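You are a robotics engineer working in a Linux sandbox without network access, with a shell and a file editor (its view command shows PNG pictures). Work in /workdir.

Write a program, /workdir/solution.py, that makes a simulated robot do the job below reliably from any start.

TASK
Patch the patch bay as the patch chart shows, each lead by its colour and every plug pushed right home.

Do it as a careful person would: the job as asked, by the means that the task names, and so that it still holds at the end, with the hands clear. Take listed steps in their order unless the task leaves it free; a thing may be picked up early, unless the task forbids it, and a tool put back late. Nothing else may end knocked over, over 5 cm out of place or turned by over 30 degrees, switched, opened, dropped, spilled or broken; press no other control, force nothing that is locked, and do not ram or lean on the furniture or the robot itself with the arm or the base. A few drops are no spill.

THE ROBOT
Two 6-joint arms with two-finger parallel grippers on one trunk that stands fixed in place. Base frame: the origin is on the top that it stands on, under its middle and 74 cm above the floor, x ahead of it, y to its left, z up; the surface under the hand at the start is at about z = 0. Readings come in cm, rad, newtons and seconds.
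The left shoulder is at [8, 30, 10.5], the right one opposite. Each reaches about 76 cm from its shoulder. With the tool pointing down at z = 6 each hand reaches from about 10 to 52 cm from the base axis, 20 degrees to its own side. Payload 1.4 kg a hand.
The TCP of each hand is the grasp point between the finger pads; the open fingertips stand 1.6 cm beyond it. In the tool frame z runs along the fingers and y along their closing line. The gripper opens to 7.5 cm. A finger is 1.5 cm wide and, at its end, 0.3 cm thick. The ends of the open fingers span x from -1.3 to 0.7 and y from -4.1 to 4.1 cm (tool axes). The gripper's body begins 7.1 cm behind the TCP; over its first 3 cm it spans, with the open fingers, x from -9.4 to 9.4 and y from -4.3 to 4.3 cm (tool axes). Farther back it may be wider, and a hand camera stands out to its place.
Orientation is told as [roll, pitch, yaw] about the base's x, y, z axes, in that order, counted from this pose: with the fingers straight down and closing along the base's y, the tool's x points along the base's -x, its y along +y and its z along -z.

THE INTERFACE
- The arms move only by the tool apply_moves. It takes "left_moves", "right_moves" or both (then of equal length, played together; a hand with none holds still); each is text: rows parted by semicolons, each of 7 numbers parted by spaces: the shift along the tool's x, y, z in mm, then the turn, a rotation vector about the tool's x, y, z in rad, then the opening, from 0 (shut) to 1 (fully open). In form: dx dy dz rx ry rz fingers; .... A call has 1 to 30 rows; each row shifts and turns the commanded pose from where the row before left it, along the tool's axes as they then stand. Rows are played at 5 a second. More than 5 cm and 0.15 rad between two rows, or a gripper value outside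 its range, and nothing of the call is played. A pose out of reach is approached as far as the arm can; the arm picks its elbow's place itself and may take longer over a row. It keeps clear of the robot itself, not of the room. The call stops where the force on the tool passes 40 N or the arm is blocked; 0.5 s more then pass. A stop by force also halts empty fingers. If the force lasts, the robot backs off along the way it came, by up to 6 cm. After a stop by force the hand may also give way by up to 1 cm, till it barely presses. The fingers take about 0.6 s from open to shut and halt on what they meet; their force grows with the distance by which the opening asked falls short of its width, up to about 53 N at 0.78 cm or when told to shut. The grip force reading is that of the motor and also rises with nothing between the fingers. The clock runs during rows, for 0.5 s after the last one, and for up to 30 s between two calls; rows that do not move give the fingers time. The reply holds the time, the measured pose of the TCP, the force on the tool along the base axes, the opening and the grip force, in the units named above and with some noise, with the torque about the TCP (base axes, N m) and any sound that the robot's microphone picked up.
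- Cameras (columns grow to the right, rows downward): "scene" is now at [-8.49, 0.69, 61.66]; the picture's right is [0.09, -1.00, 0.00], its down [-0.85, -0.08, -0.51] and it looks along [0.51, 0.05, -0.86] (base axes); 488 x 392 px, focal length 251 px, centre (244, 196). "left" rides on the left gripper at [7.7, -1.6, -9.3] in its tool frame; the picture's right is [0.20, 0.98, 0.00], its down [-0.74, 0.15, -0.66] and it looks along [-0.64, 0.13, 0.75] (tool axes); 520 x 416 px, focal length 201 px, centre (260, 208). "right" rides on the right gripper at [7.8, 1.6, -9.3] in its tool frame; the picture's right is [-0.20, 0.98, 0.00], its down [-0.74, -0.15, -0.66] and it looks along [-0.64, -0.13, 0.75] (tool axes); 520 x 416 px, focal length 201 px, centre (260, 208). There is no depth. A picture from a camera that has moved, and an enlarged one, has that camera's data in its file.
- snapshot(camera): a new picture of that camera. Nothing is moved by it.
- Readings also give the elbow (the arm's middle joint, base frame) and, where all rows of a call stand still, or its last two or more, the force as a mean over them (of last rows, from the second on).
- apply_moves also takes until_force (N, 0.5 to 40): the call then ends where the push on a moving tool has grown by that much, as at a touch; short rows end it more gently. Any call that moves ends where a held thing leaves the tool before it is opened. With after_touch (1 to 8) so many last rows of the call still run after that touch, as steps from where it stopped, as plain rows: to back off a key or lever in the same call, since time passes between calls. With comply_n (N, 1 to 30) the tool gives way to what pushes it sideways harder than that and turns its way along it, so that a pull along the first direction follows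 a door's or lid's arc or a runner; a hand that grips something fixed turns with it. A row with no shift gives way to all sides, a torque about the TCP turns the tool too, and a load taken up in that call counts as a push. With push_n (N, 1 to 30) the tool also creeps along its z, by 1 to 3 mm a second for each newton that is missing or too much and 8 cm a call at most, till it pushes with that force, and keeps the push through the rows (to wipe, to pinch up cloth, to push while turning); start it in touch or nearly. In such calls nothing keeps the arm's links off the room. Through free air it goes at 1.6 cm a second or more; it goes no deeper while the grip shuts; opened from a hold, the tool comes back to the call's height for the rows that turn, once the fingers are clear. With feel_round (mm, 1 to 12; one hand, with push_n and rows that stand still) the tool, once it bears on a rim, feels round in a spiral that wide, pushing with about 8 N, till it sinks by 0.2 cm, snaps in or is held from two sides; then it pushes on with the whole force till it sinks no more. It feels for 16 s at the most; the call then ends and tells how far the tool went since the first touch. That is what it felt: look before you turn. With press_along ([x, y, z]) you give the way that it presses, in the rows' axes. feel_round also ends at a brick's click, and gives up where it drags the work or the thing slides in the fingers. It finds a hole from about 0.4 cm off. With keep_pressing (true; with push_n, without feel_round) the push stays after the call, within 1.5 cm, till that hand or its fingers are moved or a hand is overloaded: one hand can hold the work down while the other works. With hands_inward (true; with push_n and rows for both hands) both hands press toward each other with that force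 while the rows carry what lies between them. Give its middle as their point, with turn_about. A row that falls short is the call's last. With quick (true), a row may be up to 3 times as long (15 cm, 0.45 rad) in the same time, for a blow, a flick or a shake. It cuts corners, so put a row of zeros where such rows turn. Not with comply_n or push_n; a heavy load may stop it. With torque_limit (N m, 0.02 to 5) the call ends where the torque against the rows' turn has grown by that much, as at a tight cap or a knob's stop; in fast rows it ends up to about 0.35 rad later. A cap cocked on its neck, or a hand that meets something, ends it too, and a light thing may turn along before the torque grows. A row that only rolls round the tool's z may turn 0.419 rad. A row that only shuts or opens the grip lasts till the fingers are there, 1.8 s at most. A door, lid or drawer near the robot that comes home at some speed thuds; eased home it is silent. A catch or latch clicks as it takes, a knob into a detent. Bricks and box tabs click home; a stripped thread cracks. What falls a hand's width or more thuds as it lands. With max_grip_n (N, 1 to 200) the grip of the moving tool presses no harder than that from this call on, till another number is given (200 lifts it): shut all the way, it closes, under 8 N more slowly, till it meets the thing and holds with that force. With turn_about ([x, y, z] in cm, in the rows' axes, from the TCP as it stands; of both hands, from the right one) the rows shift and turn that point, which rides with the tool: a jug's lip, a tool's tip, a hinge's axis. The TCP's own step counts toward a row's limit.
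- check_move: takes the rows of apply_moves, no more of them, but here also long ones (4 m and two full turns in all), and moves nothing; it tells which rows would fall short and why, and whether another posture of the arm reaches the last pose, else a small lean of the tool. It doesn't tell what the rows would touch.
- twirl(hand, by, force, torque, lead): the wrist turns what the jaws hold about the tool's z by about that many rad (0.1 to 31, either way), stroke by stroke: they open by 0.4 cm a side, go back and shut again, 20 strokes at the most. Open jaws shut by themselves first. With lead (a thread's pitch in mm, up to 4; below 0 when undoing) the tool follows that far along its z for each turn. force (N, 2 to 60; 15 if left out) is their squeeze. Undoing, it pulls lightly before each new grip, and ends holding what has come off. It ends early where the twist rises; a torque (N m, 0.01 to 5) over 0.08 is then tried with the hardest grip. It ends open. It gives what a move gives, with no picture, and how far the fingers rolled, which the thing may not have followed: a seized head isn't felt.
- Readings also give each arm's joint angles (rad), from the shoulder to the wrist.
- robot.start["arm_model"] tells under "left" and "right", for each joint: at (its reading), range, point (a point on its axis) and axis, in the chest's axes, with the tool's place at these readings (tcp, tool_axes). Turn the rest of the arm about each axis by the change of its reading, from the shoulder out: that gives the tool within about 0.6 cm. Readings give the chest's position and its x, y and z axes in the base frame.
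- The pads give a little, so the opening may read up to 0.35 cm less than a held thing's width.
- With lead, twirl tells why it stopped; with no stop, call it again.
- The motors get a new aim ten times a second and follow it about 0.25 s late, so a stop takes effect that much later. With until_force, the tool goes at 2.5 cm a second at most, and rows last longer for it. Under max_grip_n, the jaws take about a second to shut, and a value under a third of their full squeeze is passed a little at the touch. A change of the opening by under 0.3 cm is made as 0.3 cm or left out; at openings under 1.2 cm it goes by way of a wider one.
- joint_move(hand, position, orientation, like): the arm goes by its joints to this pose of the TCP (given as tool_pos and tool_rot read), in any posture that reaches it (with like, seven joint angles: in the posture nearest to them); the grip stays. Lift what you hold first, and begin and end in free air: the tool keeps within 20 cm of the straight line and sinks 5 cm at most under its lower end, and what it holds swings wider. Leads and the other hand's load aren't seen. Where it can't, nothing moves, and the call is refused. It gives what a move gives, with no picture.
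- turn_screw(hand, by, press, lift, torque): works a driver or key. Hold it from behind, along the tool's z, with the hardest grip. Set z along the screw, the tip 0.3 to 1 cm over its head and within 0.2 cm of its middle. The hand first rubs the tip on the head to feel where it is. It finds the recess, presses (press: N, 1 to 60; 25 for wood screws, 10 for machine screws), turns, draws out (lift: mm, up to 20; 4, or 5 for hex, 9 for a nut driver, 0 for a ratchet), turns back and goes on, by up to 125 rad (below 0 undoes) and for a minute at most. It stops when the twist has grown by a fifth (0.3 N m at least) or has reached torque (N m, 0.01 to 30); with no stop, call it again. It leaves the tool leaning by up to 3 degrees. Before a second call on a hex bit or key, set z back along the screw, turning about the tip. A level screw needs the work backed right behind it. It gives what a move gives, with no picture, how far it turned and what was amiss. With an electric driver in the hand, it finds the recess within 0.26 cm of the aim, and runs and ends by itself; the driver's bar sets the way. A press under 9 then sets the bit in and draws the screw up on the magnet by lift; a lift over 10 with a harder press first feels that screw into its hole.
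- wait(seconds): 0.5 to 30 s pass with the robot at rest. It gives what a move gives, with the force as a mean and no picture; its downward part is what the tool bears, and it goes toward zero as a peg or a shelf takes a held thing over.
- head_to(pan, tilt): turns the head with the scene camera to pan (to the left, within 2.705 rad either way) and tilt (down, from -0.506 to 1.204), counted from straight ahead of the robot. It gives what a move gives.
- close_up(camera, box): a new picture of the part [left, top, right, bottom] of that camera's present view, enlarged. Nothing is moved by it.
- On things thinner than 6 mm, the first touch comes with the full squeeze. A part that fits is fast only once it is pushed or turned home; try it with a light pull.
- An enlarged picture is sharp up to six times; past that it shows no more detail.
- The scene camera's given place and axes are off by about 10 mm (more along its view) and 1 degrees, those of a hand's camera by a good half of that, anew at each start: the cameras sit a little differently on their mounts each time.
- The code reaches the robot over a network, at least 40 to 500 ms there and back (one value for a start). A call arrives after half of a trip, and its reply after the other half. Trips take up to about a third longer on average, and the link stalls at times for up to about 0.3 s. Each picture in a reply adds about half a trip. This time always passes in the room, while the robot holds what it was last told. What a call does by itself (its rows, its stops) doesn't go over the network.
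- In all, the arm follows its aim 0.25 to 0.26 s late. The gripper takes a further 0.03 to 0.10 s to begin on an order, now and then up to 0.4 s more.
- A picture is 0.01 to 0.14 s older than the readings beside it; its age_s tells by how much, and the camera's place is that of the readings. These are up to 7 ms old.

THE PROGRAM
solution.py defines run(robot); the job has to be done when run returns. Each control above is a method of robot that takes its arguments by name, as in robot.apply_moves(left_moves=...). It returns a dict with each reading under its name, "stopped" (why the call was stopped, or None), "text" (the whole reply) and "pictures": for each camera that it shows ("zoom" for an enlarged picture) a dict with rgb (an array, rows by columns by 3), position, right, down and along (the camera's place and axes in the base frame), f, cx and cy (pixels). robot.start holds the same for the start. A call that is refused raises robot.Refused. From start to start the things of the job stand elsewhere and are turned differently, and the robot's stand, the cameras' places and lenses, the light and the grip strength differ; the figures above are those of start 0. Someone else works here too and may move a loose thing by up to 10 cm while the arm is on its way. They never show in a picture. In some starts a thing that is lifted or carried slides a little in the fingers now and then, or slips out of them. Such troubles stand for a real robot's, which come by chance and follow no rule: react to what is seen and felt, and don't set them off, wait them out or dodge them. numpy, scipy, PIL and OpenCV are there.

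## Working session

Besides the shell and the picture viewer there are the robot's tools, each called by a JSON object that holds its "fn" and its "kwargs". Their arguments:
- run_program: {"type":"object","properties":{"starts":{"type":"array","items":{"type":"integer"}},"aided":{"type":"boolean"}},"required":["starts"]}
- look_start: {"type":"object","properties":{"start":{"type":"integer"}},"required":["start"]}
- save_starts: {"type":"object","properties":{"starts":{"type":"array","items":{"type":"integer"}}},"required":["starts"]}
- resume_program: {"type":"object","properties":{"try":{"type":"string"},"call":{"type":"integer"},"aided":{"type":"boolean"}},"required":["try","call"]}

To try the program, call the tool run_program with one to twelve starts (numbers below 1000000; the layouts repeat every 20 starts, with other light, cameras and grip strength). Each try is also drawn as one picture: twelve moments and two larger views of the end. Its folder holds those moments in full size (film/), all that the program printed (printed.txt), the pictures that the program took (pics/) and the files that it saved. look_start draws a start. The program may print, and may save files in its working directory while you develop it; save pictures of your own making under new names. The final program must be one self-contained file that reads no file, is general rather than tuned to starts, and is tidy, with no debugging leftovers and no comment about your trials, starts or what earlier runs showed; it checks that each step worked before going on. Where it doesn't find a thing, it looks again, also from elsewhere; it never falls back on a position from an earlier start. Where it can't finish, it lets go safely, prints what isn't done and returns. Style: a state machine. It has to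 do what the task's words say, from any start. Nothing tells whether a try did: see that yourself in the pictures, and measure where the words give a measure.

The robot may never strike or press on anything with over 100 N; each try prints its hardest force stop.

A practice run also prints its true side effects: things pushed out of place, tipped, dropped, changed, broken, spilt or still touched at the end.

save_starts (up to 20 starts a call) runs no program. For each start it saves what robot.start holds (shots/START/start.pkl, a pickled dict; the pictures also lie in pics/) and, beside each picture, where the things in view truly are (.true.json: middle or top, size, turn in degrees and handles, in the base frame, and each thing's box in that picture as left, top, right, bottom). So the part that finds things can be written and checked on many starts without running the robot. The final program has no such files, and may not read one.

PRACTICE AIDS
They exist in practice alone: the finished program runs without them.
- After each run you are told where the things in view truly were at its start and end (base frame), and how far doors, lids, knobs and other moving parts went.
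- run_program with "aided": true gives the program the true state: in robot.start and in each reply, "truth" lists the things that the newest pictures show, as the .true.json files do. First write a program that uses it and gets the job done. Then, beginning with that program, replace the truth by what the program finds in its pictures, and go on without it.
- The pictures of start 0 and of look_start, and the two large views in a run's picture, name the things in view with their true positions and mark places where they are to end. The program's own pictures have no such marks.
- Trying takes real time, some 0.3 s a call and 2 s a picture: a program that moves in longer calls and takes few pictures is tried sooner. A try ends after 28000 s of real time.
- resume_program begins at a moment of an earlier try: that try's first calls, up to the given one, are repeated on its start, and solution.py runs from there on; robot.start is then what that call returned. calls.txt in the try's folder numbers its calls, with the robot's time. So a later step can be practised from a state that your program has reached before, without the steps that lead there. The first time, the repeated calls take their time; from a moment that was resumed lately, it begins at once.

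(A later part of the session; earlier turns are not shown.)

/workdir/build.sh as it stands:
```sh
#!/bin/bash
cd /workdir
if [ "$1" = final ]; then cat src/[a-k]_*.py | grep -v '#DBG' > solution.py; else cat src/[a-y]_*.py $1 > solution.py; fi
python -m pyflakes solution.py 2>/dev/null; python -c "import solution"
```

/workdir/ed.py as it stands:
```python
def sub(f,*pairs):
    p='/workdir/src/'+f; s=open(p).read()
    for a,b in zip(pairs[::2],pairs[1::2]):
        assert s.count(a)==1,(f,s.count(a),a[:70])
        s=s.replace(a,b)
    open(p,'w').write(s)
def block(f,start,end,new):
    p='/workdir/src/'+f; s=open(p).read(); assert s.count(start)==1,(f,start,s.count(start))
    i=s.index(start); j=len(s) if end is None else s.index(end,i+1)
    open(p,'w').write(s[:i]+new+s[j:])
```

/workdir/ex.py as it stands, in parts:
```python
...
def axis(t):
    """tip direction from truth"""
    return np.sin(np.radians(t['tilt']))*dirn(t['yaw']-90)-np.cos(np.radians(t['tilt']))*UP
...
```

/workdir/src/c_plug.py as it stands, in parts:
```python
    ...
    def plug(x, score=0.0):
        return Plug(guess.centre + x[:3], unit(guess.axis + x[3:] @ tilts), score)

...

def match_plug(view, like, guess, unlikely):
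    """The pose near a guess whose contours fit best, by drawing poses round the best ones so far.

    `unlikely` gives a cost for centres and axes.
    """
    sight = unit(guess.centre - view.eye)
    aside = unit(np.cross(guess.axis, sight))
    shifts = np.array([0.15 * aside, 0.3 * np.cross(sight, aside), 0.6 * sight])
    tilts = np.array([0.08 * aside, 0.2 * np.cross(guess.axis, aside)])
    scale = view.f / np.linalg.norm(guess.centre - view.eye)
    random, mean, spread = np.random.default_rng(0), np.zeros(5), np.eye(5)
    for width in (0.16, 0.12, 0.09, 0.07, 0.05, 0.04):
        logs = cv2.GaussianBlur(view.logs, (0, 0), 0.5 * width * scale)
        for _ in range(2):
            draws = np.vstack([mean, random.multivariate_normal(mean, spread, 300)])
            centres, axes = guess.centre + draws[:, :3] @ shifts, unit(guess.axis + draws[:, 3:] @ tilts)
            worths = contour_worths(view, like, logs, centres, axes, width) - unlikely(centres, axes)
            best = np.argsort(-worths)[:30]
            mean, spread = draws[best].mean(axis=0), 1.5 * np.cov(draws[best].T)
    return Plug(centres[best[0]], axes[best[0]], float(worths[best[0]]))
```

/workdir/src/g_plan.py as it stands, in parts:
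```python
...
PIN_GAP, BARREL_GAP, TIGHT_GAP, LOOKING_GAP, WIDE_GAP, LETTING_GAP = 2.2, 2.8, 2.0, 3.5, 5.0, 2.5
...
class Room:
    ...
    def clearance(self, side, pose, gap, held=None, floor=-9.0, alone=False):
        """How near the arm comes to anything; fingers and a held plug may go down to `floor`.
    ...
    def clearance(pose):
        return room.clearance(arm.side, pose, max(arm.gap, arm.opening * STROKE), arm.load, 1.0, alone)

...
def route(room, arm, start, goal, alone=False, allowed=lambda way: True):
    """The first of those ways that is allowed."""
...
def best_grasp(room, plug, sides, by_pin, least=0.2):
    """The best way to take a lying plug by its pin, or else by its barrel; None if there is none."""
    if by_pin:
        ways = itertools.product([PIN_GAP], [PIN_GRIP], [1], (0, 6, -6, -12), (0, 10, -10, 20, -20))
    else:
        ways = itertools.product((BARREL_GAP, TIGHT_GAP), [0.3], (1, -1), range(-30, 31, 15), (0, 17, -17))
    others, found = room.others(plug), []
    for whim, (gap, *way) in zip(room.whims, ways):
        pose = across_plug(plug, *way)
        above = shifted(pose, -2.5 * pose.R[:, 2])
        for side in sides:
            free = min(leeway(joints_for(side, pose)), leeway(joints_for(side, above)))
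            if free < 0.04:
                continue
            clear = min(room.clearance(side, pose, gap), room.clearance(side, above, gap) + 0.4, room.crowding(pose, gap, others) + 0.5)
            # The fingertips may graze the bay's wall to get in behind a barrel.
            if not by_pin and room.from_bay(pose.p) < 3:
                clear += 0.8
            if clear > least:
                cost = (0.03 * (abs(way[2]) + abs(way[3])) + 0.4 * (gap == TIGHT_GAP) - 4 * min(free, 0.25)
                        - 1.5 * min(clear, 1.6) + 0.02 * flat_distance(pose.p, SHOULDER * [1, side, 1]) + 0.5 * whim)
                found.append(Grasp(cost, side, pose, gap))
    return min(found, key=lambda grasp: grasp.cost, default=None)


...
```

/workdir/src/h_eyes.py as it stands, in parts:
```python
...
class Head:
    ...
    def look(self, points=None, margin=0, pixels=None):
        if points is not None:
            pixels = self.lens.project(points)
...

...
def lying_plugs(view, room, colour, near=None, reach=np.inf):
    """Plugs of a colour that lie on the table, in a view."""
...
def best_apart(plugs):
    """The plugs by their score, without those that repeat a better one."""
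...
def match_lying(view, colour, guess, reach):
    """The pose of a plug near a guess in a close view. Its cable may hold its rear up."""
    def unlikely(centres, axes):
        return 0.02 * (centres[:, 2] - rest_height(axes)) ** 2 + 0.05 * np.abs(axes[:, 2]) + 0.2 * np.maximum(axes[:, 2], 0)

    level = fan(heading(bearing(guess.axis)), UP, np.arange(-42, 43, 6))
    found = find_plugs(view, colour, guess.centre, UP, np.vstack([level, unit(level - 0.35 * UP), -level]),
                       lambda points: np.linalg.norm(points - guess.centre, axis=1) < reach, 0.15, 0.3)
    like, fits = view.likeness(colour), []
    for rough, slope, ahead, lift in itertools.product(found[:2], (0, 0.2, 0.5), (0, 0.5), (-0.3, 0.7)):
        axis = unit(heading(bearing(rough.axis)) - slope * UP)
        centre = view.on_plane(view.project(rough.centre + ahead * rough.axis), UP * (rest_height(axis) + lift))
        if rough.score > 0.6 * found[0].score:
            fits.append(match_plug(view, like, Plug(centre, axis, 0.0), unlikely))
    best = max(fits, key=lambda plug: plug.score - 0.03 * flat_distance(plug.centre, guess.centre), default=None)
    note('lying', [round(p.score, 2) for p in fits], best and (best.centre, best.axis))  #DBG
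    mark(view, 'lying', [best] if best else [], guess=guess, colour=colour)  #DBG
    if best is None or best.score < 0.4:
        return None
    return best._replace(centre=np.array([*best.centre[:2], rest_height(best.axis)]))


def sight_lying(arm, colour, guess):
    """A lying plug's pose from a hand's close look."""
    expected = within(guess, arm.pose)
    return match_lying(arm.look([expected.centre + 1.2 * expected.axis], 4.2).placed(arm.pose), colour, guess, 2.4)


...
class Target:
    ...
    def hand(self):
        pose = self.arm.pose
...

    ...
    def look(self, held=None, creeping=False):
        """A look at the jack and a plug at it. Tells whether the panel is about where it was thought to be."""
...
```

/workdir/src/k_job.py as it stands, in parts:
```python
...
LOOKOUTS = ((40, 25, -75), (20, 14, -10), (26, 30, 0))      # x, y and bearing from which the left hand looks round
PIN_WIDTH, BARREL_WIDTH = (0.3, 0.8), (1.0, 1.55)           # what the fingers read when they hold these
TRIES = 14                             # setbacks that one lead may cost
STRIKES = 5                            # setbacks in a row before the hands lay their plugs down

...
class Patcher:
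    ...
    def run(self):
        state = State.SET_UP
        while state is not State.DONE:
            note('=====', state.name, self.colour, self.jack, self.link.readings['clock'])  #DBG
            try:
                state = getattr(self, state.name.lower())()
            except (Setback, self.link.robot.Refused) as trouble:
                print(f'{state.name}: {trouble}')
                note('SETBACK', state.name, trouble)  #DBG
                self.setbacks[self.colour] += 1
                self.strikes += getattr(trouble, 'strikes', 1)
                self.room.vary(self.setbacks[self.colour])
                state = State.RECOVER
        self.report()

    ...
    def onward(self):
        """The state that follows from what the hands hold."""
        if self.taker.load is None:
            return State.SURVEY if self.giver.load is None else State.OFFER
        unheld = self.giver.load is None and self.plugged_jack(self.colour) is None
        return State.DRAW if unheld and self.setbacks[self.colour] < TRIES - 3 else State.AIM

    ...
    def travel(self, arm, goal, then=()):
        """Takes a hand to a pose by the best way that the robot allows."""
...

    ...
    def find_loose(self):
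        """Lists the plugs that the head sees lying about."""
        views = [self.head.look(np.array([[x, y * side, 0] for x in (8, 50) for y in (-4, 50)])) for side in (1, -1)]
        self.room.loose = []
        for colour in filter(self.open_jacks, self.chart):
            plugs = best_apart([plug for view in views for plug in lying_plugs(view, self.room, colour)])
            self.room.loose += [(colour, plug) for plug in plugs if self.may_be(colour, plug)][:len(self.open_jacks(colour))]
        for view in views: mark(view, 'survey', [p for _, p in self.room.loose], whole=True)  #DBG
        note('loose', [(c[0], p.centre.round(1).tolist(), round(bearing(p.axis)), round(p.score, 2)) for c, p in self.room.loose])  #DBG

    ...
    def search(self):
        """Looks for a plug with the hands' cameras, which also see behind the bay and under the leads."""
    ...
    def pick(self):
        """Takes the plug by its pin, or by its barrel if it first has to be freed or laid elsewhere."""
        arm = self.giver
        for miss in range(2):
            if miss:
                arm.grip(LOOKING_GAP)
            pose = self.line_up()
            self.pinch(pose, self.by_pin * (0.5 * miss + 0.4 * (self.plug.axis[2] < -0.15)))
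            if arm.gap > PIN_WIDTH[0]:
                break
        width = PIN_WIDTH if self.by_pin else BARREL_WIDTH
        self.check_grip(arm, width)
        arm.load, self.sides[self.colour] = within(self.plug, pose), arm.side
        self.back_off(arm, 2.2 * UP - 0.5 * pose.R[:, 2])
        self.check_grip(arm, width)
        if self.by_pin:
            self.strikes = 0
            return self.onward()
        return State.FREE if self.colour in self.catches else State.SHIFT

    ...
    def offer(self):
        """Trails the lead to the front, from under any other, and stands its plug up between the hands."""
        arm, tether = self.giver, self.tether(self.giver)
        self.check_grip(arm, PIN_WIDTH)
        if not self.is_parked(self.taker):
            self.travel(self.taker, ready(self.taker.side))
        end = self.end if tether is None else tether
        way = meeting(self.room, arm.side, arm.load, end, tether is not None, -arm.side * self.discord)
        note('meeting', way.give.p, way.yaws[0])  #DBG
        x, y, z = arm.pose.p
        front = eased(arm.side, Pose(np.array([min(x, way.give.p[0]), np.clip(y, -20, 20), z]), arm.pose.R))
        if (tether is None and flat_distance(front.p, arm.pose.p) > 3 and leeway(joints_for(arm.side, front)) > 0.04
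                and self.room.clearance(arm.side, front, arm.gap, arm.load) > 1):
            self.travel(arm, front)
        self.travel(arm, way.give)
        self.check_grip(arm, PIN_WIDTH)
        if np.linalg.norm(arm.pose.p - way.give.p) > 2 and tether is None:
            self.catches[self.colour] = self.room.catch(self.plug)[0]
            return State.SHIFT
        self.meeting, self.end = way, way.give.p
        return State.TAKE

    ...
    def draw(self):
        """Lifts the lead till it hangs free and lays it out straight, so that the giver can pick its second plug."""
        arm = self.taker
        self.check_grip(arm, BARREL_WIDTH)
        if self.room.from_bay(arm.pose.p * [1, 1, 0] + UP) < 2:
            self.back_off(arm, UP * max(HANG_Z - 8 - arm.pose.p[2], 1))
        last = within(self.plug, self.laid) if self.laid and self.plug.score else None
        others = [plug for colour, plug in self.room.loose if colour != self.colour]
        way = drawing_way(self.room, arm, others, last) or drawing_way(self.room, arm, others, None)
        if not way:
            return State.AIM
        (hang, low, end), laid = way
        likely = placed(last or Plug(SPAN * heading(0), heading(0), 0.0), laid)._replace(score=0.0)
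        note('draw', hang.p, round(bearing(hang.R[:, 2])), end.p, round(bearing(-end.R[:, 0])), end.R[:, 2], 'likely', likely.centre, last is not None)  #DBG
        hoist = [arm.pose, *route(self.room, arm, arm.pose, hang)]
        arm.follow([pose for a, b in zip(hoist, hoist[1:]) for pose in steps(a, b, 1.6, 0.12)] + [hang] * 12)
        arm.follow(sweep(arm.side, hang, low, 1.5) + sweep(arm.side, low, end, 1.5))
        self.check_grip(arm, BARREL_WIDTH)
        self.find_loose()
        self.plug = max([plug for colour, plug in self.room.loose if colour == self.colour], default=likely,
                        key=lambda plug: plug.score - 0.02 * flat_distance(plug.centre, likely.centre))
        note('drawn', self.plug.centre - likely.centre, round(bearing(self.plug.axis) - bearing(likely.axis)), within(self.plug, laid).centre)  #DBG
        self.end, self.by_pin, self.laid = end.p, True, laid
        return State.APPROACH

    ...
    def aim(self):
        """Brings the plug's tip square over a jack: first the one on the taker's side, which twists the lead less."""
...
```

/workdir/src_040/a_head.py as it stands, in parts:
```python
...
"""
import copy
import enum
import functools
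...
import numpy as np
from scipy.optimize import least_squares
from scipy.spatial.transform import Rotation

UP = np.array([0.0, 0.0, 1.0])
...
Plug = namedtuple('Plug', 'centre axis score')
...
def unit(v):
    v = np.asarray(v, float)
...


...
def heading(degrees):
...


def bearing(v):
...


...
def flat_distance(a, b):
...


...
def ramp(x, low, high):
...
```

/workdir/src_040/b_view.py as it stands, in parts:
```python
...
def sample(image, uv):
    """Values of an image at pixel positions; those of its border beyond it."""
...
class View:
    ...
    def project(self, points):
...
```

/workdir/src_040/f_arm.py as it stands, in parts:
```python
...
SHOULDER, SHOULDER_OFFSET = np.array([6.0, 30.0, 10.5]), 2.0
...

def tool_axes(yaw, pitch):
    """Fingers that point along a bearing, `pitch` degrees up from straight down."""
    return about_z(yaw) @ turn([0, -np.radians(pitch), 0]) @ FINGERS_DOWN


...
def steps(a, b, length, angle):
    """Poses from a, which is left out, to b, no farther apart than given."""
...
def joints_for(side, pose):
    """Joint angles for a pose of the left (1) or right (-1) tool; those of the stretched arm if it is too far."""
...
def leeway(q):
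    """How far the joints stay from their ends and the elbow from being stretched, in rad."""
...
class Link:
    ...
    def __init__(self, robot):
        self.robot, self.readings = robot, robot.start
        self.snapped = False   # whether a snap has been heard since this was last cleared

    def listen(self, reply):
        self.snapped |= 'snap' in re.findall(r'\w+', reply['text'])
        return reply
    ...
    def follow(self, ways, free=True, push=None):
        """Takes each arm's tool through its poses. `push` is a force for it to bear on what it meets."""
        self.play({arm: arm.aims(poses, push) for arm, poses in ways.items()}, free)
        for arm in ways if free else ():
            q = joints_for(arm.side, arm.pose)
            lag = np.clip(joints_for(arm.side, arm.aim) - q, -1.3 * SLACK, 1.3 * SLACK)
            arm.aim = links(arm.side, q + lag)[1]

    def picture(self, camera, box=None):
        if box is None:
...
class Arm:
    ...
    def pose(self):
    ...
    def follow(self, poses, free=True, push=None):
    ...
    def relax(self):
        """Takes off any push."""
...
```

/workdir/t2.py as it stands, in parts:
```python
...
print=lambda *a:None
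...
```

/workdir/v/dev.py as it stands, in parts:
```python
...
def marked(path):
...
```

```bash
cd /workdir && cp -r src src_041 && cat > v/e60.py <<'EOF'
from ed import *
sub('a_head.py',"import copy\n","import contextlib\nimport copy\n",
 "from scipy.optimize import least_squares\n","from scipy.optimize import least_squares\nfrom scipy.signal import detrend\n")
sub('c_plug.py','''def match_plug(view, like, guess, unlikely):''','''def gleam(view, plug):
    """How clearly a picture shows light and dark streaks along a plug's pin. They tell it from a white cable."""
    aside = unit(np.cross(plug.axis, plug.centre - view.eye))
    along, across = np.mgrid[2:3:11j, -0.2:0.2:9j][..., None]
    grey = sample(view.grey, view.project(plug.centre + along * plug.axis + across * aside))
    return float(ramp(np.median(detrend(grey).std(axis=1)), 0.06, 0.18))


def match_plug(view, like, guess, unlikely):''')
sub('h_eyes.py','''    best = max(fits, key=lambda plug: plug.score - 0.03 * flat_distance(plug.centre, guess.centre), default=None)
''','''    best = max(fits, key=lambda plug: plug.score - 0.03 * flat_distance(plug.centre, guess.centre), default=None)
    if best is not None and colour == 'white':
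        backward = (unit(heading(bearing(-best.axis)) - slope * UP) for slope in (0, 0.25, 0.5))
        best = max([best, *(match_plug(view, like, Plug(best.centre, axis, 0.0), unlikely) for axis in backward)],
                   key=lambda plug: plug.score + 0.15 * (gleam(view, plug) - gleam(view, plug._replace(axis=-plug.axis))))
''',
 "arm.look([expected.centre + 1.2 * expected.axis], 4.2)","arm.look([expected.centre + 0.8 * expected.axis], 4.4)")
EOF
PYTHONPATH=. python v/e60.py
cat > v/t60.py <<'EOF'
exec(open('/workdir/v/dev.py').read())
note=mark=lambda *a,**k:None
REV={('118','221'),('118','222'),('102','388'),('108','231'),('117','234')}
for f in sorted(glob.glob('/workdir/runs/0*/m*_lying.pkl')):
    v,d=marked(f[:-4])
    if d.get('colour')!='white' or not d['plugs']: continue
    k=(f.split('/')[3][9:],f.split('/')[4][1:4]); p=d['plugs'][0]
    t=time.time(); q=match_lying(v,'white',Plug(*d['guess']),2.4)
    print(f.split('/')[3],k,'REV' if k in REV else '   ',round(p.score,2),q and (round(q.score,2),round(float(q.axis@p.axis),2),round(flat_distance(q.centre,p.centre),2),round(gleam(v,q),2),round(gleam(v,q._replace(axis=-q.axis)),2)),round(time.time()-t,1),flush=True)
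EOF
python v/t60.py
```

```text
031_start0 ('0', '103')     0.87 (0.87, 1.0, 0.0, 0.79, 0.12) 1.2
031_start0 ('0', '109')     0.91 (0.91, 1.0, 0.0, 1.0, 0.0) 1.2
031_start0 ('0', '118')     0.9 (0.9, 1.0, 0.0, 1.0, 0.09) 1.2
031_start0 ('0', '170')     0.75 (0.75, 1.0, 0.0, 1.0, 0.0) 1.2
031_start1 ('1', '123')     0.89 (0.89, 1.0, 0.0, 1.0, 0.0) 1.2
031_start1 ('1', '132')     0.91 (0.91, 1.0, 0.0, 1.0, 0.0) 1.1
031_start13 ('13', '140')     0.94 (0.94, 1.0, 0.0, 1.0, 0.41) 1.1
031_start13 ('13', '145')     0.86 (0.86, 1.0, 0.0, 1.0, 0.7) 1.2
031_start13 ('13', '151')     0.93 (0.93, 1.0, 0.0, 0.23, 1.0) 1.1
031_start13 ('13', '158')     0.9 (0.9, 1.0, 0.0, 1.0, 0.04) 1.2
033_start20 ('20', '229')     0.89 (0.89, 1.0, 0.0, 1.0, 0.11) 1.1
033_start21 ('21', '245')     0.92 (0.92, 1.0, 0.0, 0.74, 0.05) 1.1
033_start33 ('33', '106')     0.85 (0.85, 1.0, 0.0, 1.0, 0.48) 1.2
033_start33 ('33', '126')     0.64 (0.71, -0.66, 0.17, 0.0, 0.79) 1.1
033_start33 ('33', '127')     0.75 (0.69, -0.77, 0.53, 0.0, 0.0) 1.9
033_start33 ('33', '128')     0.68 (0.68, 1.0, 0.0, 0.0, 0.0) 1.1
036_start52 ('52', '071')     0.86 (0.86, 1.0, 0.0, 0.99, 0.0) 1.2
036_start52 ('52', '079')     0.91 (0.91, 1.0, 0.0, 0.96, 0.83) 1.1
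036_start61 ('61', '012')     0.78 (0.58, 0.85, 1.77, 0.0, 0.0) 1.1
036_start61 ('61', '013')     0.75 (0.58, 0.67, 7.78, 0.0, 0.0) 1.1
036_start61 ('61', '014')     0.65 (0.62, -0.04, 33.87, 0.0, 0.0) 1.7
036_start61 ('61', '015')     0.53 (0.49, 0.79, 2.15, 0.0, 0.0) 2.1
036_start61 ('61', '016')     0.55 (0.56, -0.81, 3.04, 0.17, 0.0) 1.7
036_start61 ('61', '017')     0.55 (0.7, -0.89, 4.32, 0.78, 0.0) 1.8
038_start64 ('64', '146')     0.89 (0.89, 1.0, 0.0, 0.69, 0.0) 1.0
038_start64 ('64', '147')     0.91 (0.91, 1.0, 0.0, 1.0, 0.65) 1.1
038_start64 ('64', '174')     0.89 (0.89, 1.0, 0.0, 0.92, 0.1) 1.1
038_start72 ('72', '147')     0.9 (0.9, 1.0, 0.0, 1.0, 0.51) 1.2
038_start72 ('72', '158')     0.82 (0.82, 1.0, 0.0, 1.0, 0.05) 1.2
038_start72 ('72', '167')     0.89 (0.89, 1.0, 0.0, 1.0, 0.0) 1.2
039_start81 ('81', '133')     0.89 (0.89, 1.0, 0.0, 0.76, 0.3) 1.2
039_start81 ('81', '141')     0.9 (0.9, 1.0, 0.0, 1.0, 0.16) 1.2
039_start84 ('84', '130')     0.78 (0.78, 1.0, 0.0, 0.26, 0.24) 1.2
039_start84 ('84', '139')     0.82 (0.82, 1.0, 0.0, 1.0, 0.21) 1.1
039_start84 ('84', '143')     0.86 (0.86, 1.0, 0.0, 1.0, 0.44) 1.1
039_start85 ('85', '126')     0.88 (0.88, 1.0, 0.0, 1.0, 0.06) 1.1
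039_start85 ('85', '134')     0.91 (0.91, 1.0, 0.0, 1.0, 0.3) 1.2
039_start86 ('86', '176')     0.88 (0.88, 1.0, 0.0, 1.0, 0.0) 1.1
040_start106 ('106', '254')     0.86 (0.86, 1.0, 0.0, 1.0, 0.07) 1.2
040_start106 ('106', '264')     0.86 (0.86, 1.0, 0.0, 0.74, 0.46) 1.1
040_start107 ('107', '230')     0.91 (0.91, 1.0, 0.0, 0.97, 0.0) 1.2
040_start107 ('107', '244')     0.92 (0.92, 1.0, 0.0, 1.0, 0.0) 1.2
040_start118 ('118', '221') REV 0.78 (0.88, -0.8, 0.35, 1.0, 0.7) 1.2
040_start118 ('118', '222') REV 0.77 (0.74, -0.99, 0.11, 1.0, 0.78) 1.1
040_start118 ('118', '227')     0.91 (0.91, 1.0, 0.0, 1.0, 0.0) 1.2
040_start118 ('118', '236')     0.85 (0.85, 1.0, 0.0, 1.0, 0.24) 1.2
040_start119 ('119', '298')     0.93 (0.93, 1.0, 0.0, 1.0, 0.45) 1.1
040_start119 ('119', '306')     0.89 (0.89, 1.0, 0.0, 1.0, 0.0) 1.2
041_start102 ('102', '313')     0.86 (0.86, 1.0, 0.0, 1.0, 0.16) 1.3
041_start102 ('102', '334')     0.91 (0.91, 1.0, 0.0, 0.0, 1.0) 1.2
041_start102 ('102', '339')     0.43 (0.5, -0.99, 3.67, 0.0, 0.03) 1.1
041_start102 ('102', '340')     0.48 (0.49, -0.98, 0.57, 0.0, 0.0) 1.2
041_start102 ('102', '350')     0.94 (0.94, 1.0, 0.0, 1.0, 0.0) 1.1
041_start102 ('102', '388') REV 0.81 (0.78, -1.0, 0.43, 0.62, 0.0) 1.3
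041_start108 ('108', '209')     0.88 (0.88, 1.0, 0.0, 1.0, 0.0) 1.3
041_start108 ('108', '217')     0.87 (0.87, 1.0, 0.0, 1.0, 0.0) 1.0
041_start108 ('108', '231') REV 0.82 (0.88, -0.99, 0.38, 0.0, 0.34) 1.0
041_start108 ('108', '255')     0.82 (0.82, 1.0, 0.0, 1.0, 0.0) 0.9
041_start117 ('117', '160')     0.9 (0.9, 1.0, 0.0, 1.0, 0.0) 1.2
041_start117 ('117', '207')     0.84 (0.84, 1.0, 0.0, 1.0, 0.0) 1.0
041_start117 ('117', '208')     0.92 (0.92, 1.0, 0.0, 1.0, 0.0) 1.1
041_start117 ('117', '227')     0.94 (0.94, 1.0, 0.0, 0.0, 0.44) 1.1
041_start117 ('117', '234') REV 0.77 (0.81, -0.99, 0.04, 1.0, 0.0) 1.2
```

```bash
cd /workdir && cat > v/e61.py <<'EOF'
from ed import *
sub('f_arm.py','''def tool_axes(yaw, pitch):''','''class Snag(Setback):
    """A hand is held back on its way."""


def tool_axes(yaw, pitch):''',
'''        for arm in ways if free else ():
            q = joints_for(arm.side, arm.pose)
''','''        for arm in ways if free else ():
            if np.linalg.norm(arm.aim.p - arm.pose.p) > 4.5:
                arm.relax()
                raise Snag(f'something holds the {arm.hand} hand back', 2)
            q = joints_for(arm.side, arm.pose)
''',
'''        self.snapped = False   # whether a snap has been heard since this was last cleared
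''','''        self.snapped = False   # whether a snap has been heard since this was last cleared
        # What a step may raise when it fails, or when a picture makes no sense.
        self.troubles = (Setback, robot.Refused, ValueError, cv2.error)
''')
sub('g_plan.py','''                cost = (0.03 * (abs(way[2]) + abs(way[3])) + 0.4 * (gap == TIGHT_GAP) - 4 * min(free, 0.25)
                        - 1.5 * min(clear, 1.6) + 0.02 * flat_distance(pose.p, SHOULDER * [1, side, 1]) + 0.5 * whim)
''','''                cost = (0.03 * (abs(way[2]) + abs(way[3])) + 0.4 * (gap == TIGHT_GAP) - 4 * min(free, 0.25)
                        - 1.5 * min(clear, 1.6) + 0.02 * flat_distance(pose.p, SHOULDER * [1, side, 1]) + 0.5 * whim)
                # Fingers that lean over the barrel leave little room for those of the other hand.
                cost += 0.1 * by_pin * max(-way[2], 0)
''')
sub('k_job.py','TRIES = 14  ','TRIES = 20  ',
 "except (Setback, self.link.robot.Refused) as trouble:\n                print(f'{state","except self.link.troubles as trouble:\n                print(f'{state",
 "except (Setback, self.link.robot.Refused) as trouble:\n            print(f'RECOVER","except self.link.troubles as trouble:\n            print(f'RECOVER",
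 "TRIES - 3","TRIES - 6",
 '''            plugs = best_apart([plug for view in views for plug in lying_plugs(view, self.room, colour)])
''','''            # A gleam on a dark gripper can look like a white plug.
            plugs = best_apart([plug for view in views for plug in lying_plugs(view, self.room, colour)
                                if colour != 'white' or sample(view.grey, view.project(plug.centre)) > -0.58])
''',
 "if self.laid and self.plug.score else None","if self.laid and self.plug.score > 0.55 else None",
 "key=lambda plug: plug.score - 0.02 * flat_distance(plug.centre, likely.centre))","key=lambda plug: plug.score - 0.02 * min(flat_distance(plug.centre, likely.centre), 8))",
 '''        hoist = [arm.pose, *route(self.room, arm, arm.pose, hang)]
        arm.follow([pose for a, b in zip(hoist, hoist[1:]) for pose in steps(a, b, 1.6, 0.12)] + [hang] * 12)
''','''        hoist = [arm.pose, *route(self.room, arm, arm.pose, hang)]
        hoist = [pose for a, b in zip(hoist, hoist[1:]) for pose in steps(a, b, 1.6, 0.12)]
        # It goes up in stages, so that a lead that is hooked somewhere is noticed before it drags the bay.
        for first in range(0, len(hoist), 8):
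            arm.follow(hoist[first:first + 8])
        arm.follow([hang] * 10)
''',
 '''        if (tether is None and flat_distance(front.p, arm.pose.p) > 3 and leeway(joints_for(arm.side, front)) > 0.04
                and self.room.clearance(arm.side, front, arm.gap, arm.load) > 1):
            self.travel(arm, front)
        self.travel(arm, way.give)
''','''        with contextlib.suppress(Snag):
            if (tether is None and flat_distance(front.p, arm.pose.p) > 3 and leeway(joints_for(arm.side, front)) > 0.04
                    and self.room.clearance(arm.side, front, arm.gap, arm.load) > 1):
                self.travel(arm, front)
            self.travel(arm, way.give)
''',
 '''            if arm.gap > PIN_WIDTH[0]:
                break
        width = PIN_WIDTH if self.by_pin else BARREL_WIDTH
''','''            if arm.gap > CABLE_WIDTH:
                break
        width = (CABLE_WIDTH, PIN_WIDTH[1]) if self.by_pin else BARREL_WIDTH
''',
 '''# what the fingers read when they hold these
''','''# what the fingers read when they hold these
CABLE_WIDTH = 0.42                     # and the most that they read on a cable
''')
EOF
PYTHONPATH=. python v/e61.py; cat v/t51.py; grep -h "mv" runs/04[01]*/log.txt | awk '{print}' | python -c "
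import sys,re,numpy as np
g=[float(m[1]) for l in sys.stdin for m in [re.search(r'gap ([\d.]+)',l)] if m and 0.25<float(m[1])<0.9]
from collections import Counter
print(sorted(Counter(g).items()))"
```

```text
import glob,re,numpy as np
for f in sorted(glob.glob('runs/03[6-9]*/log.txt')+glob.glob('runs/04*/log.txt')):
    s='';out=[]
    for l in open(f):
        if l.startswith('====='): s=l.split()[1]
        m=re.match(r'  mv (\S+) (\w) \[(.*?)\] lag \[(.*?)\] F \[(.*?)\]',l)
        if m and s in('OFFER','DRAW','AIM','APPROACH','SURVEY','TAKE','SHIFT','RELEASE','SEARCH','REVISIT','RECOVER','SET_UP'):
            lag=np.linalg.norm([float(x) for x in m[4].split()])
            if lag>2.0: out.append('%s@%s%s:%.1f/%dN'%(s,m[1],m[2],lag,np.linalg.norm([float(x) for x in m[5].split()])))
    print(f.split('/')[1],' '.join(out)[:600])
[(0.31, 3), (0.35, 1), (0.47, 23), (0.48, 45), (0.5, 276), (0.51, 77), (0.53, 1)]
```

```bash
cd /workdir && python v/t51.py | cut -c1-400; ./build.sh && timeout 550 python v/mock.py "[8,17]" 0.15 2>&1 | tail -20
```

```text
036_start52 TAKE@609.2r:2.1/6N TAKE@612.6r:4.1/4N TAKE@626.2r:2.9/4N TAKE@633.0r:2.2/9N TAKE@640.6r:3.9/6N TAKE@670.1r:4.1/4N TAKE@684.0r:2.4/3N TAKE@693.9r:2.1/4N TAKE@699.3r:3.2/4N
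036_start55 AIM@522.0r:4.5/13N RECOVER@589.1r:2.4/13N RECOVER@594.7r:4.9/5N RECOVER@752.0r:5.4/4N RECOVER@753.6r:3.4/6N RECOVER@809.0r:5.4/4N
036_start61 
036_start69 
037_start50 
037_start51 
037_start53 DRAW@139.0l:2.4/3N DRAW@179.1l:2.3/1N
037_start56 
038_start64 TAKE@480.3r:4.7/13N TAKE@483.1r:5.4/2N TAKE@506.2l:25.8/2N RECOVER@509.9l:3.9/20N RECOVER@511.2l:24.1/3N TAKE@729.6r:5.4/6N TAKE@736.6r:2.8/12N TAKE@738.9r:2.4/13N TAKE@741.1r:2.2/18N TAKE@743.5r:2.2/20N TAKE@745.0r:5.0/5N TAKE@747.4r:4.2/5N TAKE@781.7r:4.5/6N TAKE@909.4l:31.6/6N RECOVER@912.9l:4.8/5N
038_start70 
038_start72 
038_start75 TAKE@106.8l:2.2/4N TAKE@122.4l:2.7/3N TAKE@395.0l:28.3/4N RECOVER@398.6l:4.6/2N TAKE@578.1l:32.6/2N RECOVER@581.7l:4.2/2N
039_start81 
039_start84 SHIFT@59.2r:2.2/13N SHIFT@62.0r:2.5/1N AIM@772.1l:4.3/1N AIM@772.1r:3.1/1N
039_start85 
039_start86 TAKE@407.4r:5.0/5N TAKE@425.2r:4.2/3N TAKE@560.7r:2.6/4N TAKE@585.1r:2.6/14N TAKE@590.6r:3.6/3N TAKE@648.1r:2.5/3N TAKE@850.2r:2.3/3N
040_start106 APPROACH@488.4l:2.1/2N OFFER@836.0l:14.2/3N
040_start107 TAKE@976.1r:2.9/4N
040_start118 OFFER@789.5r:2.9/1N
040_start119 OFFER@655.3r:2.9/7N TAKE@688.6r:2.1/4N AIM@699.3l:3.1/10N
041_start102 SHIFT@54.5l:2.7/21N SHIFT@57.2l:2.7/2N
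041_start108 TAKE@410.5r:2.2/2N TAKE@429.2r:2.3/3N AIM@1275.8l:3.8/8N AIM@1275.8r:3.9/9N AIM@1279.8r:2.2/11N RECOVER@1323.3l:3.2/1N RECOVER@1324.7l:3.2/1N RECOVER@1326.0l:2.5/5N DRAW@2015.3l:3.0/16N
041_start112 DRAW@669.7l:9.5/18N DRAW@672.1l:9.5/18N DRAW@678.7l:13.8/14N DRAW@679.8l:14.1/15N DRAW@695.3l:9.6/7N DRAW@701.9l:7.2/12N DRAW@702.7l:7.2/10N APPROACH@715.1r:3.6/12N APPROACH@719.4r:9.2/24N RECOVER@724.4r:2.0/2N DRAW@736.7l:11.1/25N DRAW@740.3l:11.0/12N DRAW@747.2l:14.5/3N DRAW@748.2l:14.9/8N DRAW@766.3l:11.0/19N DRAW@768.3l:11.0/19N DRAW@774.9l:11.2/16N DRAW@775.9l:11.3/18N DRAW@791.3
041_start117 TAKE@905.7r:2.4/4N TAKE@922.2r:2.5/4N
Traceback (most recent call last):
  File "/workdir/v/mock.py", line 91, in <module>
    c=go(n,n,float(sys.argv[2])); print_(n,round(c),'%.0fs'%(time.time()-t),out[-1][:150], Counter(o[:60] for o in out[1:-1]).most_common(4))
  File "/workdir/v/mock.py", line 83, in go
    J.run(); open('/tmp/mock%d.log'%n,'w').write('\n'.join(LOG)); LOG.clear(); return m.r['clock']
    ~~~~~^^
  File "/workdir/src/k_job.py", line 60, in run
    state = getattr(self, state.name.lower())()
  File "/workdir/src/k_job.py", line 198, in survey
    self.find_loose()
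    ~~~~~~~~~~~~~~~^^
  File "/workdir/src/k_job.py", line 236, in find_loose
    if colour != 'white' or sample(view.grey, view.project(plug.centre)) > -0.58])
                            ~~~~~~^^^^^^^^^^^^^^^^^^^^^^^^^^^^^^^^^^^^^^
  File "/workdir/src/b_view.py", line 23, in sample
    return values.reshape(-1, *image.shape[2:])[:count].reshape(*np.shape(uv)[:-1], *image.shape[2:])
           ~~~~~~~~~~~~~~~~~~~~~~~~~~~~~~~~~~~~~~~~~~~~~~~~~~~~^^^^^^^^^^^^^^^^^^^^^^^^^^^^^^^^^^^^^^
TypeError: reshape() takes exactly 1 argument (0 given)
```

```bash
cd /workdir && PYTHONPATH=. python -c "
from ed import *
sub('b_view.py','.reshape(*np.shape(uv)[:-1], *image.shape[2:])','.reshape(np.shape(uv)[:-1] + image.shape[2:])')" && ./build.sh && timeout 570 python v/mock.py "[8,17]" 0.15 2>&1 | tail -20; grep -n "TAKE@\|lag \[" runs/039_start86/log.txt | grep -n " 40[0-9]\.\| 41[0-9]\." | cut -c1-220
```

```text
8 1805 45s Not done: red in back jack 1, red in front jack 3 [("PICK: the red plug isn't under the hand", 8), ('TAKE: a move was cut short: the force', 4), ('The blue plug has come out of its jack.', 3), ("TAKE: the left hand doesn't get round the yellow plug", 1)]
17 2362 94s Not done: blue in back jack 2, blue in front jack 1, white in back jack 6, white in front jack 4 [('SEARCH: no white plug is in view and within reach', 18), ("PICK: the blue plug isn't under the hand", 4), ("PICK: the yellow plug isn't under the hand", 3), ('APPROACH: the green plug lies where the right hand cannot ta', 2)]
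Counter({'SURVEY': 111, 'APPROACH': 98, 'PICK': 92, 'RECOVER': 59, 'SHIFT': 52, 'OFFER': 30, 'TAKE': 29, 'PRESS': 29, 'AIM': 28, 'ENTER': 27, 'RELEASE': 26, 'SEARCH': 20, 'DRAW': 15, 'REVISIT': 6, 'REGRIP': 3, 'PULL': 3, 'SET_UP': 2})
wall Counter()
[[ 0.04  2.28  6.01 11.25 11.55]
 [17.63 17.91 19.15 24.19 25.8 ]]
137:475:  mv 400.3 l [ 14.14 -11.98  11.79] lag [-0.17  0.16 -0.55] F [-1 -1  2] gap 0.49
138:477:  mv 405.2 r [ 11.3  -18.55  16.02] lag [-0.16  0.11 -0.24] F [0 0 2] gap 7.49
139:481:  mv 407.4 r [ 12.16 -17.65  14.72] lag [ 2.79  2.17 -3.51] F [-5  2 -1] gap 3.50 right hand out of reach, approached as far as the arm can: row 3 (row 3: the arm would meet the robot's body; short by 0.8 cm and 
140:484:  mv 408.2 r [ 12.16 -17.64  14.71] lag [ 0.   -0.01  0.01] F [-3  1  0] gap 3.50
141:485:  mv 409.4 r [ 12.21 -17.64  14.68] lag [-0.05 -0.01  0.04] F [-3  1  1] gap 2.51
142:486:  mv 410.7 r [ 10.78 -20.98  17.73] lag [-0.31 -0.03  0.49] F [-1  0 -4] gap 2.51
143:487:  mv 415.6 r [ 26.03 -29.63  31.99] lag [-0.16 -0.36  0.03] F [1 1 4] gap 2.51
144:488:  mv 416.4 l [ 14.22 -11.89  11.55] lag [-0.05 -0.03  0.04] F [-1  2 -2] gap 0.49
145:491:  mv 417.7 l [ 14.03 -12.06  12.08] lag [-0.38  0.07  0.44] F [ 1 -2 -3] gap 0.49
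```

```bash
cd /workdir && ./build.sh && cp -r src src_042
```

```text
(no output)
```

{"fn": "run_program", "kwargs": {"starts": [120,121,122,123]}}

```text
start 120: the program ran to its end; ended at 1338 s after 822 calls; force stops 1, the hardest at 40 N; side effects: none; picture: runs/042_start120/film.png
truly, at the start (base frame, cm): red lead middle [45.4, 23.0, 0.3]; red plug middle [35.0, 24.9, 0.7], turned -80.0 degrees; red plug middle [35.7, 20.6, 0.7], turned -80.0 degrees; blue lead middle [33.9, 16.0, 0.3]; blue plug middle [24.6, 23.0, 0.7], turned -116.0 degrees; blue plug middle [22.7, 19.1, 0.7], turned -116.0 degrees; yellow lead middle [27.5, -20.2, 0.3]; yellow plug middle [16.5, -16.4, 0.7], turned -98.0 degrees; yellow plug middle [15.9, -20.7, 0.7], turned -98.0 degrees; green lead middle [40.2, -30.8, 0.3]; green plug middle [29.1, -27.3, 0.7], turned -97.0 degrees; green plug middle [28.6, -31.6, 0.7], turned -97.0 degrees; white lead middle [43.0, 34.5, 0.3]; white plug middle [33.2, 40.7, 0.7], turned -111.0 degrees; white plug middle [31.6, 36.6, 0.7], turned -111.0 degrees; tailpiece middle [43.1, -39.0, 0.7], turned -90.0 degrees
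truly, at the end (base frame, cm): red lead middle [35.7, 4.4, 8.4]; red plug middle [31.6, 2.0, 6.4], turned 116.0 degrees; red plug middle [36.5, 10.1, 6.4], turned -178.0 degrees; blue lead middle [32.4, 7.1, 8.8]; blue plug middle [31.5, 10.0, 6.4], turned 86.0 degrees; blue plug middle [36.5, 6.1, 6.4], turned -77.0 degrees; yellow lead middle [35.0, -2.2, 9.4]; yellow plug middle [36.6, 2.1, 6.4], turned 58.0 degrees; yellow plug middle [31.8, -6.0, 6.4], turned 92.0 degrees; green lead middle [34.7, 2.3, 9.3]; green plug middle [36.8, -5.8, 6.4], turned -89.0 degrees; green plug middle [31.5, 6.0, 6.4], turned 66.0 degrees; white lead middle [34.4, -7.6, 9.1]; white plug middle [36.9, -9.9, 6.4], turned 93.0 degrees; white plug middle [31.7, -2.0, 6.4], turned -155.0 degrees; guitar bridge middle [30.5, -39.0, 0.7], turned -90.0 degrees
Chart (back jack, front jack): {'red': (1, 3), 'blue': (2, 1), 'yellow': (3, 5), 'green': (5, 2), 'white': (6, 4)}
PULL: the blue plug doesn't come out
PULL: the blue plug doesn't go home
All leads are patched.

start 121: the program ran to its end; ended at 1099 s after 710 calls; force stops 2, the hardest at 40 N; side effects: none; picture: runs/042_start121/film.png
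truly, at the start (base frame, cm): red lead middle [49.3, 16.9, 0.3]; red plug middle [38.4, 20.9, 0.7], turned -99.0 degrees; red plug middle [37.7, 16.5, 0.7], turned -99.0 degrees; blue lead middle [35.7, 20.7, 0.3]; blue plug middle [24.4, 23.4, 0.7], turned -92.0 degrees; blue plug middle [24.3, 19.0, 0.7], turned -92.0 degrees; yellow lead middle [44.9, -23.4, 0.3]; yellow plug middle [34.0, -21.5, 0.7], turned -69.0 degrees; yellow plug middle [35.5, -25.6, 0.7], turned -69.0 degrees; green lead middle [39.1, -36.0, 0.3]; green plug middle [28.8, -30.7, 0.7], turned -106.0 degrees; green plug middle [27.6, -34.9, 0.7], turned -106.0 degrees; white lead middle [51.6, 33.1, 0.3]; white plug middle [40.1, 34.3, 0.7], turned -85.0 degrees; white plug middle [40.5, 29.9, 0.7], turned -85.0 degrees; tailpiece middle [43.1, -44.0, 0.7], turned -90.0 degrees
truly, at the end (base frame, cm): red lead middle [41.9, -0.2, 11.7]; red plug middle [35.3, -0.9, 6.4], turned 100.0 degrees; red plug middle [41.2, 6.4, 6.4], turned -63.0 degrees; blue lead middle [39.0, 5.5, 9.3]; blue plug middle [40.7, 2.5, 6.4], turned 95.0 degrees; blue plug middle [36.2, 7.0, 6.4], turned -178.0 degrees; yellow lead middle [40.7, -9.8, 11.3]; yellow plug middle [40.2, -1.5, 6.4], turned -104.0 degrees; yellow plug middle [34.3, -8.8, 6.4], turned -89.0 degrees; green lead middle [37.2, -2.8, 8.6]; green plug middle [39.2, -9.5, 6.4], turned -37.0 degrees; green plug middle [35.7, 3.1, 6.4], turned 57.0 degrees; white lead middle [41.3, -10.1, 9.4]; white plug middle [38.8, -13.4, 6.4], turned 102.0 degrees; white plug middle [34.8, -4.9, 6.4], turned -95.0 degrees; guitar bridge middle [30.5, -44.0, 0.7], turned -90.0 degrees
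Chart (back jack, front jack): {'red': (1, 3), 'blue': (2, 1), 'yellow': (3, 5), 'green': (5, 2), 'white': (6, 4)}
AIM: a move was cut short: stopped in row 13 (left hand): the force on the tool passed its limit at 40 N (the readings are from after the stop); the commanded pose is now the measured one
All leads are patched.

start 122: the program ran to its end; ended at 1759 s after 983 calls; force stops 1, the hardest at 40 N; side effects: none; picture: runs/042_start122/film.png
truly, at the start (base frame, cm): red lead middle [38.8, 14.8, 0.3]; red plug middle [29.6, 21.9, 0.7], turned -117.0 degrees; red plug middle [27.6, 18.0, 0.7], turned -117.0 degrees; blue lead middle [53.9, 33.0, 0.3]; blue plug middle [42.4, 34.5, 0.7], turned -86.0 degrees; blue plug middle [42.6, 30.1, 0.7], turned -86.0 degrees; yellow lead middle [28.2, -6.4, 0.3]; yellow plug middle [16.6, -5.3, 0.7], turned -84.0 degrees; yellow plug middle [17.0, -9.7, 0.7], turned -84.0 degrees; green lead middle [52.4, -30.7, 0.3]; green plug middle [42.0, -25.6, 0.7], turned -105.0 degrees; green plug middle [40.8, -29.8, 0.7], turned -105.0 degrees; white lead middle [54.1, 39.7, 0.3]; white plug middle [43.2, 43.6, 0.7], turned -99.0 degrees; white plug middle [42.5, 39.2, 0.7], turned -99.0 degrees; tailpiece middle [43.1, -39.0, 0.7], turned -90.0 degrees
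truly, at the end (base frame, cm): red lead middle [34.6, 4.0, 10.8]; red plug middle [29.5, 9.4, 6.4], turned -165.0 degrees; red plug middle [28.9, 0.0, 6.4], turned -66.0 degrees; blue lead middle [29.1, 6.3, 9.1]; blue plug middle [31.4, 5.9, 6.4], turned 98.0 degrees; blue plug middle [25.1, 7.1, 6.4], turned -114.0 degrees; yellow lead middle [38.1, -2.7, 13.3]; yellow plug middle [32.6, -7.0, 6.4], turned 58.0 degrees; yellow plug middle [33.3, 2.4, 6.4], turned 42.0 degrees; green lead middle [31.8, -1.8, 8.6]; green plug middle [37.0, -4.7, 6.5], turned -49.0 degrees; green plug middle [27.0, 3.5, 6.4], turned 85.0 degrees; white lead middle [35.2, -7.7, 8.7]; white plug middle [38.9, -8.2, 6.4], turned 166.0 degrees; white plug middle [30.8, -3.5, 6.4], turned -114.0 degrees; guitar bridge middle [30.5, -39.0, 0.7], turned -90.0 degrees
Chart (back jack, front jack): {'red': (1, 3), 'blue': (2, 1), 'yellow': (3, 5), 'green': (5, 2), 'white': (6, 4)}
PULL: the green plug doesn't go home
PULL: the green plug doesn't go home
APPROACH: the white plug lies where the left hand cannot take it
APPROACH: the white plug isn't where it was seen
APPROACH: the white plug isn't where it was seen
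APPROACH: the white plug lies where the left hand cannot take it
APPROACH: something holds the left hand back
PICK: the white plug lies where the right hand cannot take it
All leads are patched.

start 123: the program ran to its end; ended at 1024 s after 722 calls; force stops 0; side effects: none; picture: runs/042_start123/film.png
truly, at the start (base frame, cm): red lead middle [27.8, 14.2, 0.9]; red plug middle [21.3, 13.4, 0.7], turned -118.0 degrees; red plug middle [19.3, 9.6, 0.7], turned -118.0 degrees; blue lead middle [50.2, 29.6, 0.3]; blue plug middle [39.8, 34.8, 0.7], turned -106.0 degrees; blue plug middle [38.6, 30.6, 0.7], turned -106.0 degrees; yellow lead middle [29.4, -9.8, 0.3]; yellow plug middle [18.1, -12.6, 0.7], turned -65.0 degrees; yellow plug middle [20.0, -16.6, 0.7], turned -65.0 degrees; green lead middle [35.8, -32.5, 0.3]; green plug middle [25.3, -27.7, 0.7], turned -104.0 degrees; green plug middle [24.2, -31.9, 0.7], turned -104.0 degrees; white lead middle [33.8, 22.9, 0.3]; white plug middle [25.3, 30.8, 0.7], turned -122.0 degrees; white plug middle [23.0, 27.1, 0.7], turned -122.0 degrees; tailpiece middle [43.1, -39.0, 0.7], turned -90.0 degrees
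truly, at the end (base frame, cm): red lead middle [34.1, 5.1, 8.5]; red plug middle [32.8, 1.6, 6.4], turned 120.0 degrees; red plug middle [36.8, 10.1, 6.4], turned 165.0 degrees; blue lead middle [34.7, 7.8, 9.2]; blue plug middle [37.3, 6.2, 6.4], turned 123.0 degrees; blue plug middle [31.9, 9.6, 6.4], turned -170.0 degrees; yellow lead middle [39.5, -2.6, 9.6]; yellow plug middle [33.8, -6.3, 6.4], turned -149.0 degrees; yellow plug middle [37.8, 2.2, 6.4], turned 85.0 degrees; green lead middle [39.7, 2.5, 11.0]; green plug middle [38.7, -5.7, 6.4], turned 31.0 degrees; green plug middle [32.3, 5.6, 6.5], turned 90.0 degrees; white lead middle [37.4, -5.6, 9.2]; white plug middle [39.2, -9.7, 6.4], turned 127.0 degrees; white plug middle [33.3, -2.4, 6.4], turned -146.0 degrees; guitar bridge middle [30.5, -39.0, 0.7], turned -90.0 degrees
Chart (back jack, front jack): {'red': (1, 3), 'blue': (2, 1), 'yellow': (3, 5), 'green': (5, 2), 'white': (6, 4)}
APPROACH: the green plug lies where the right hand cannot take it
All leads are patched.
```

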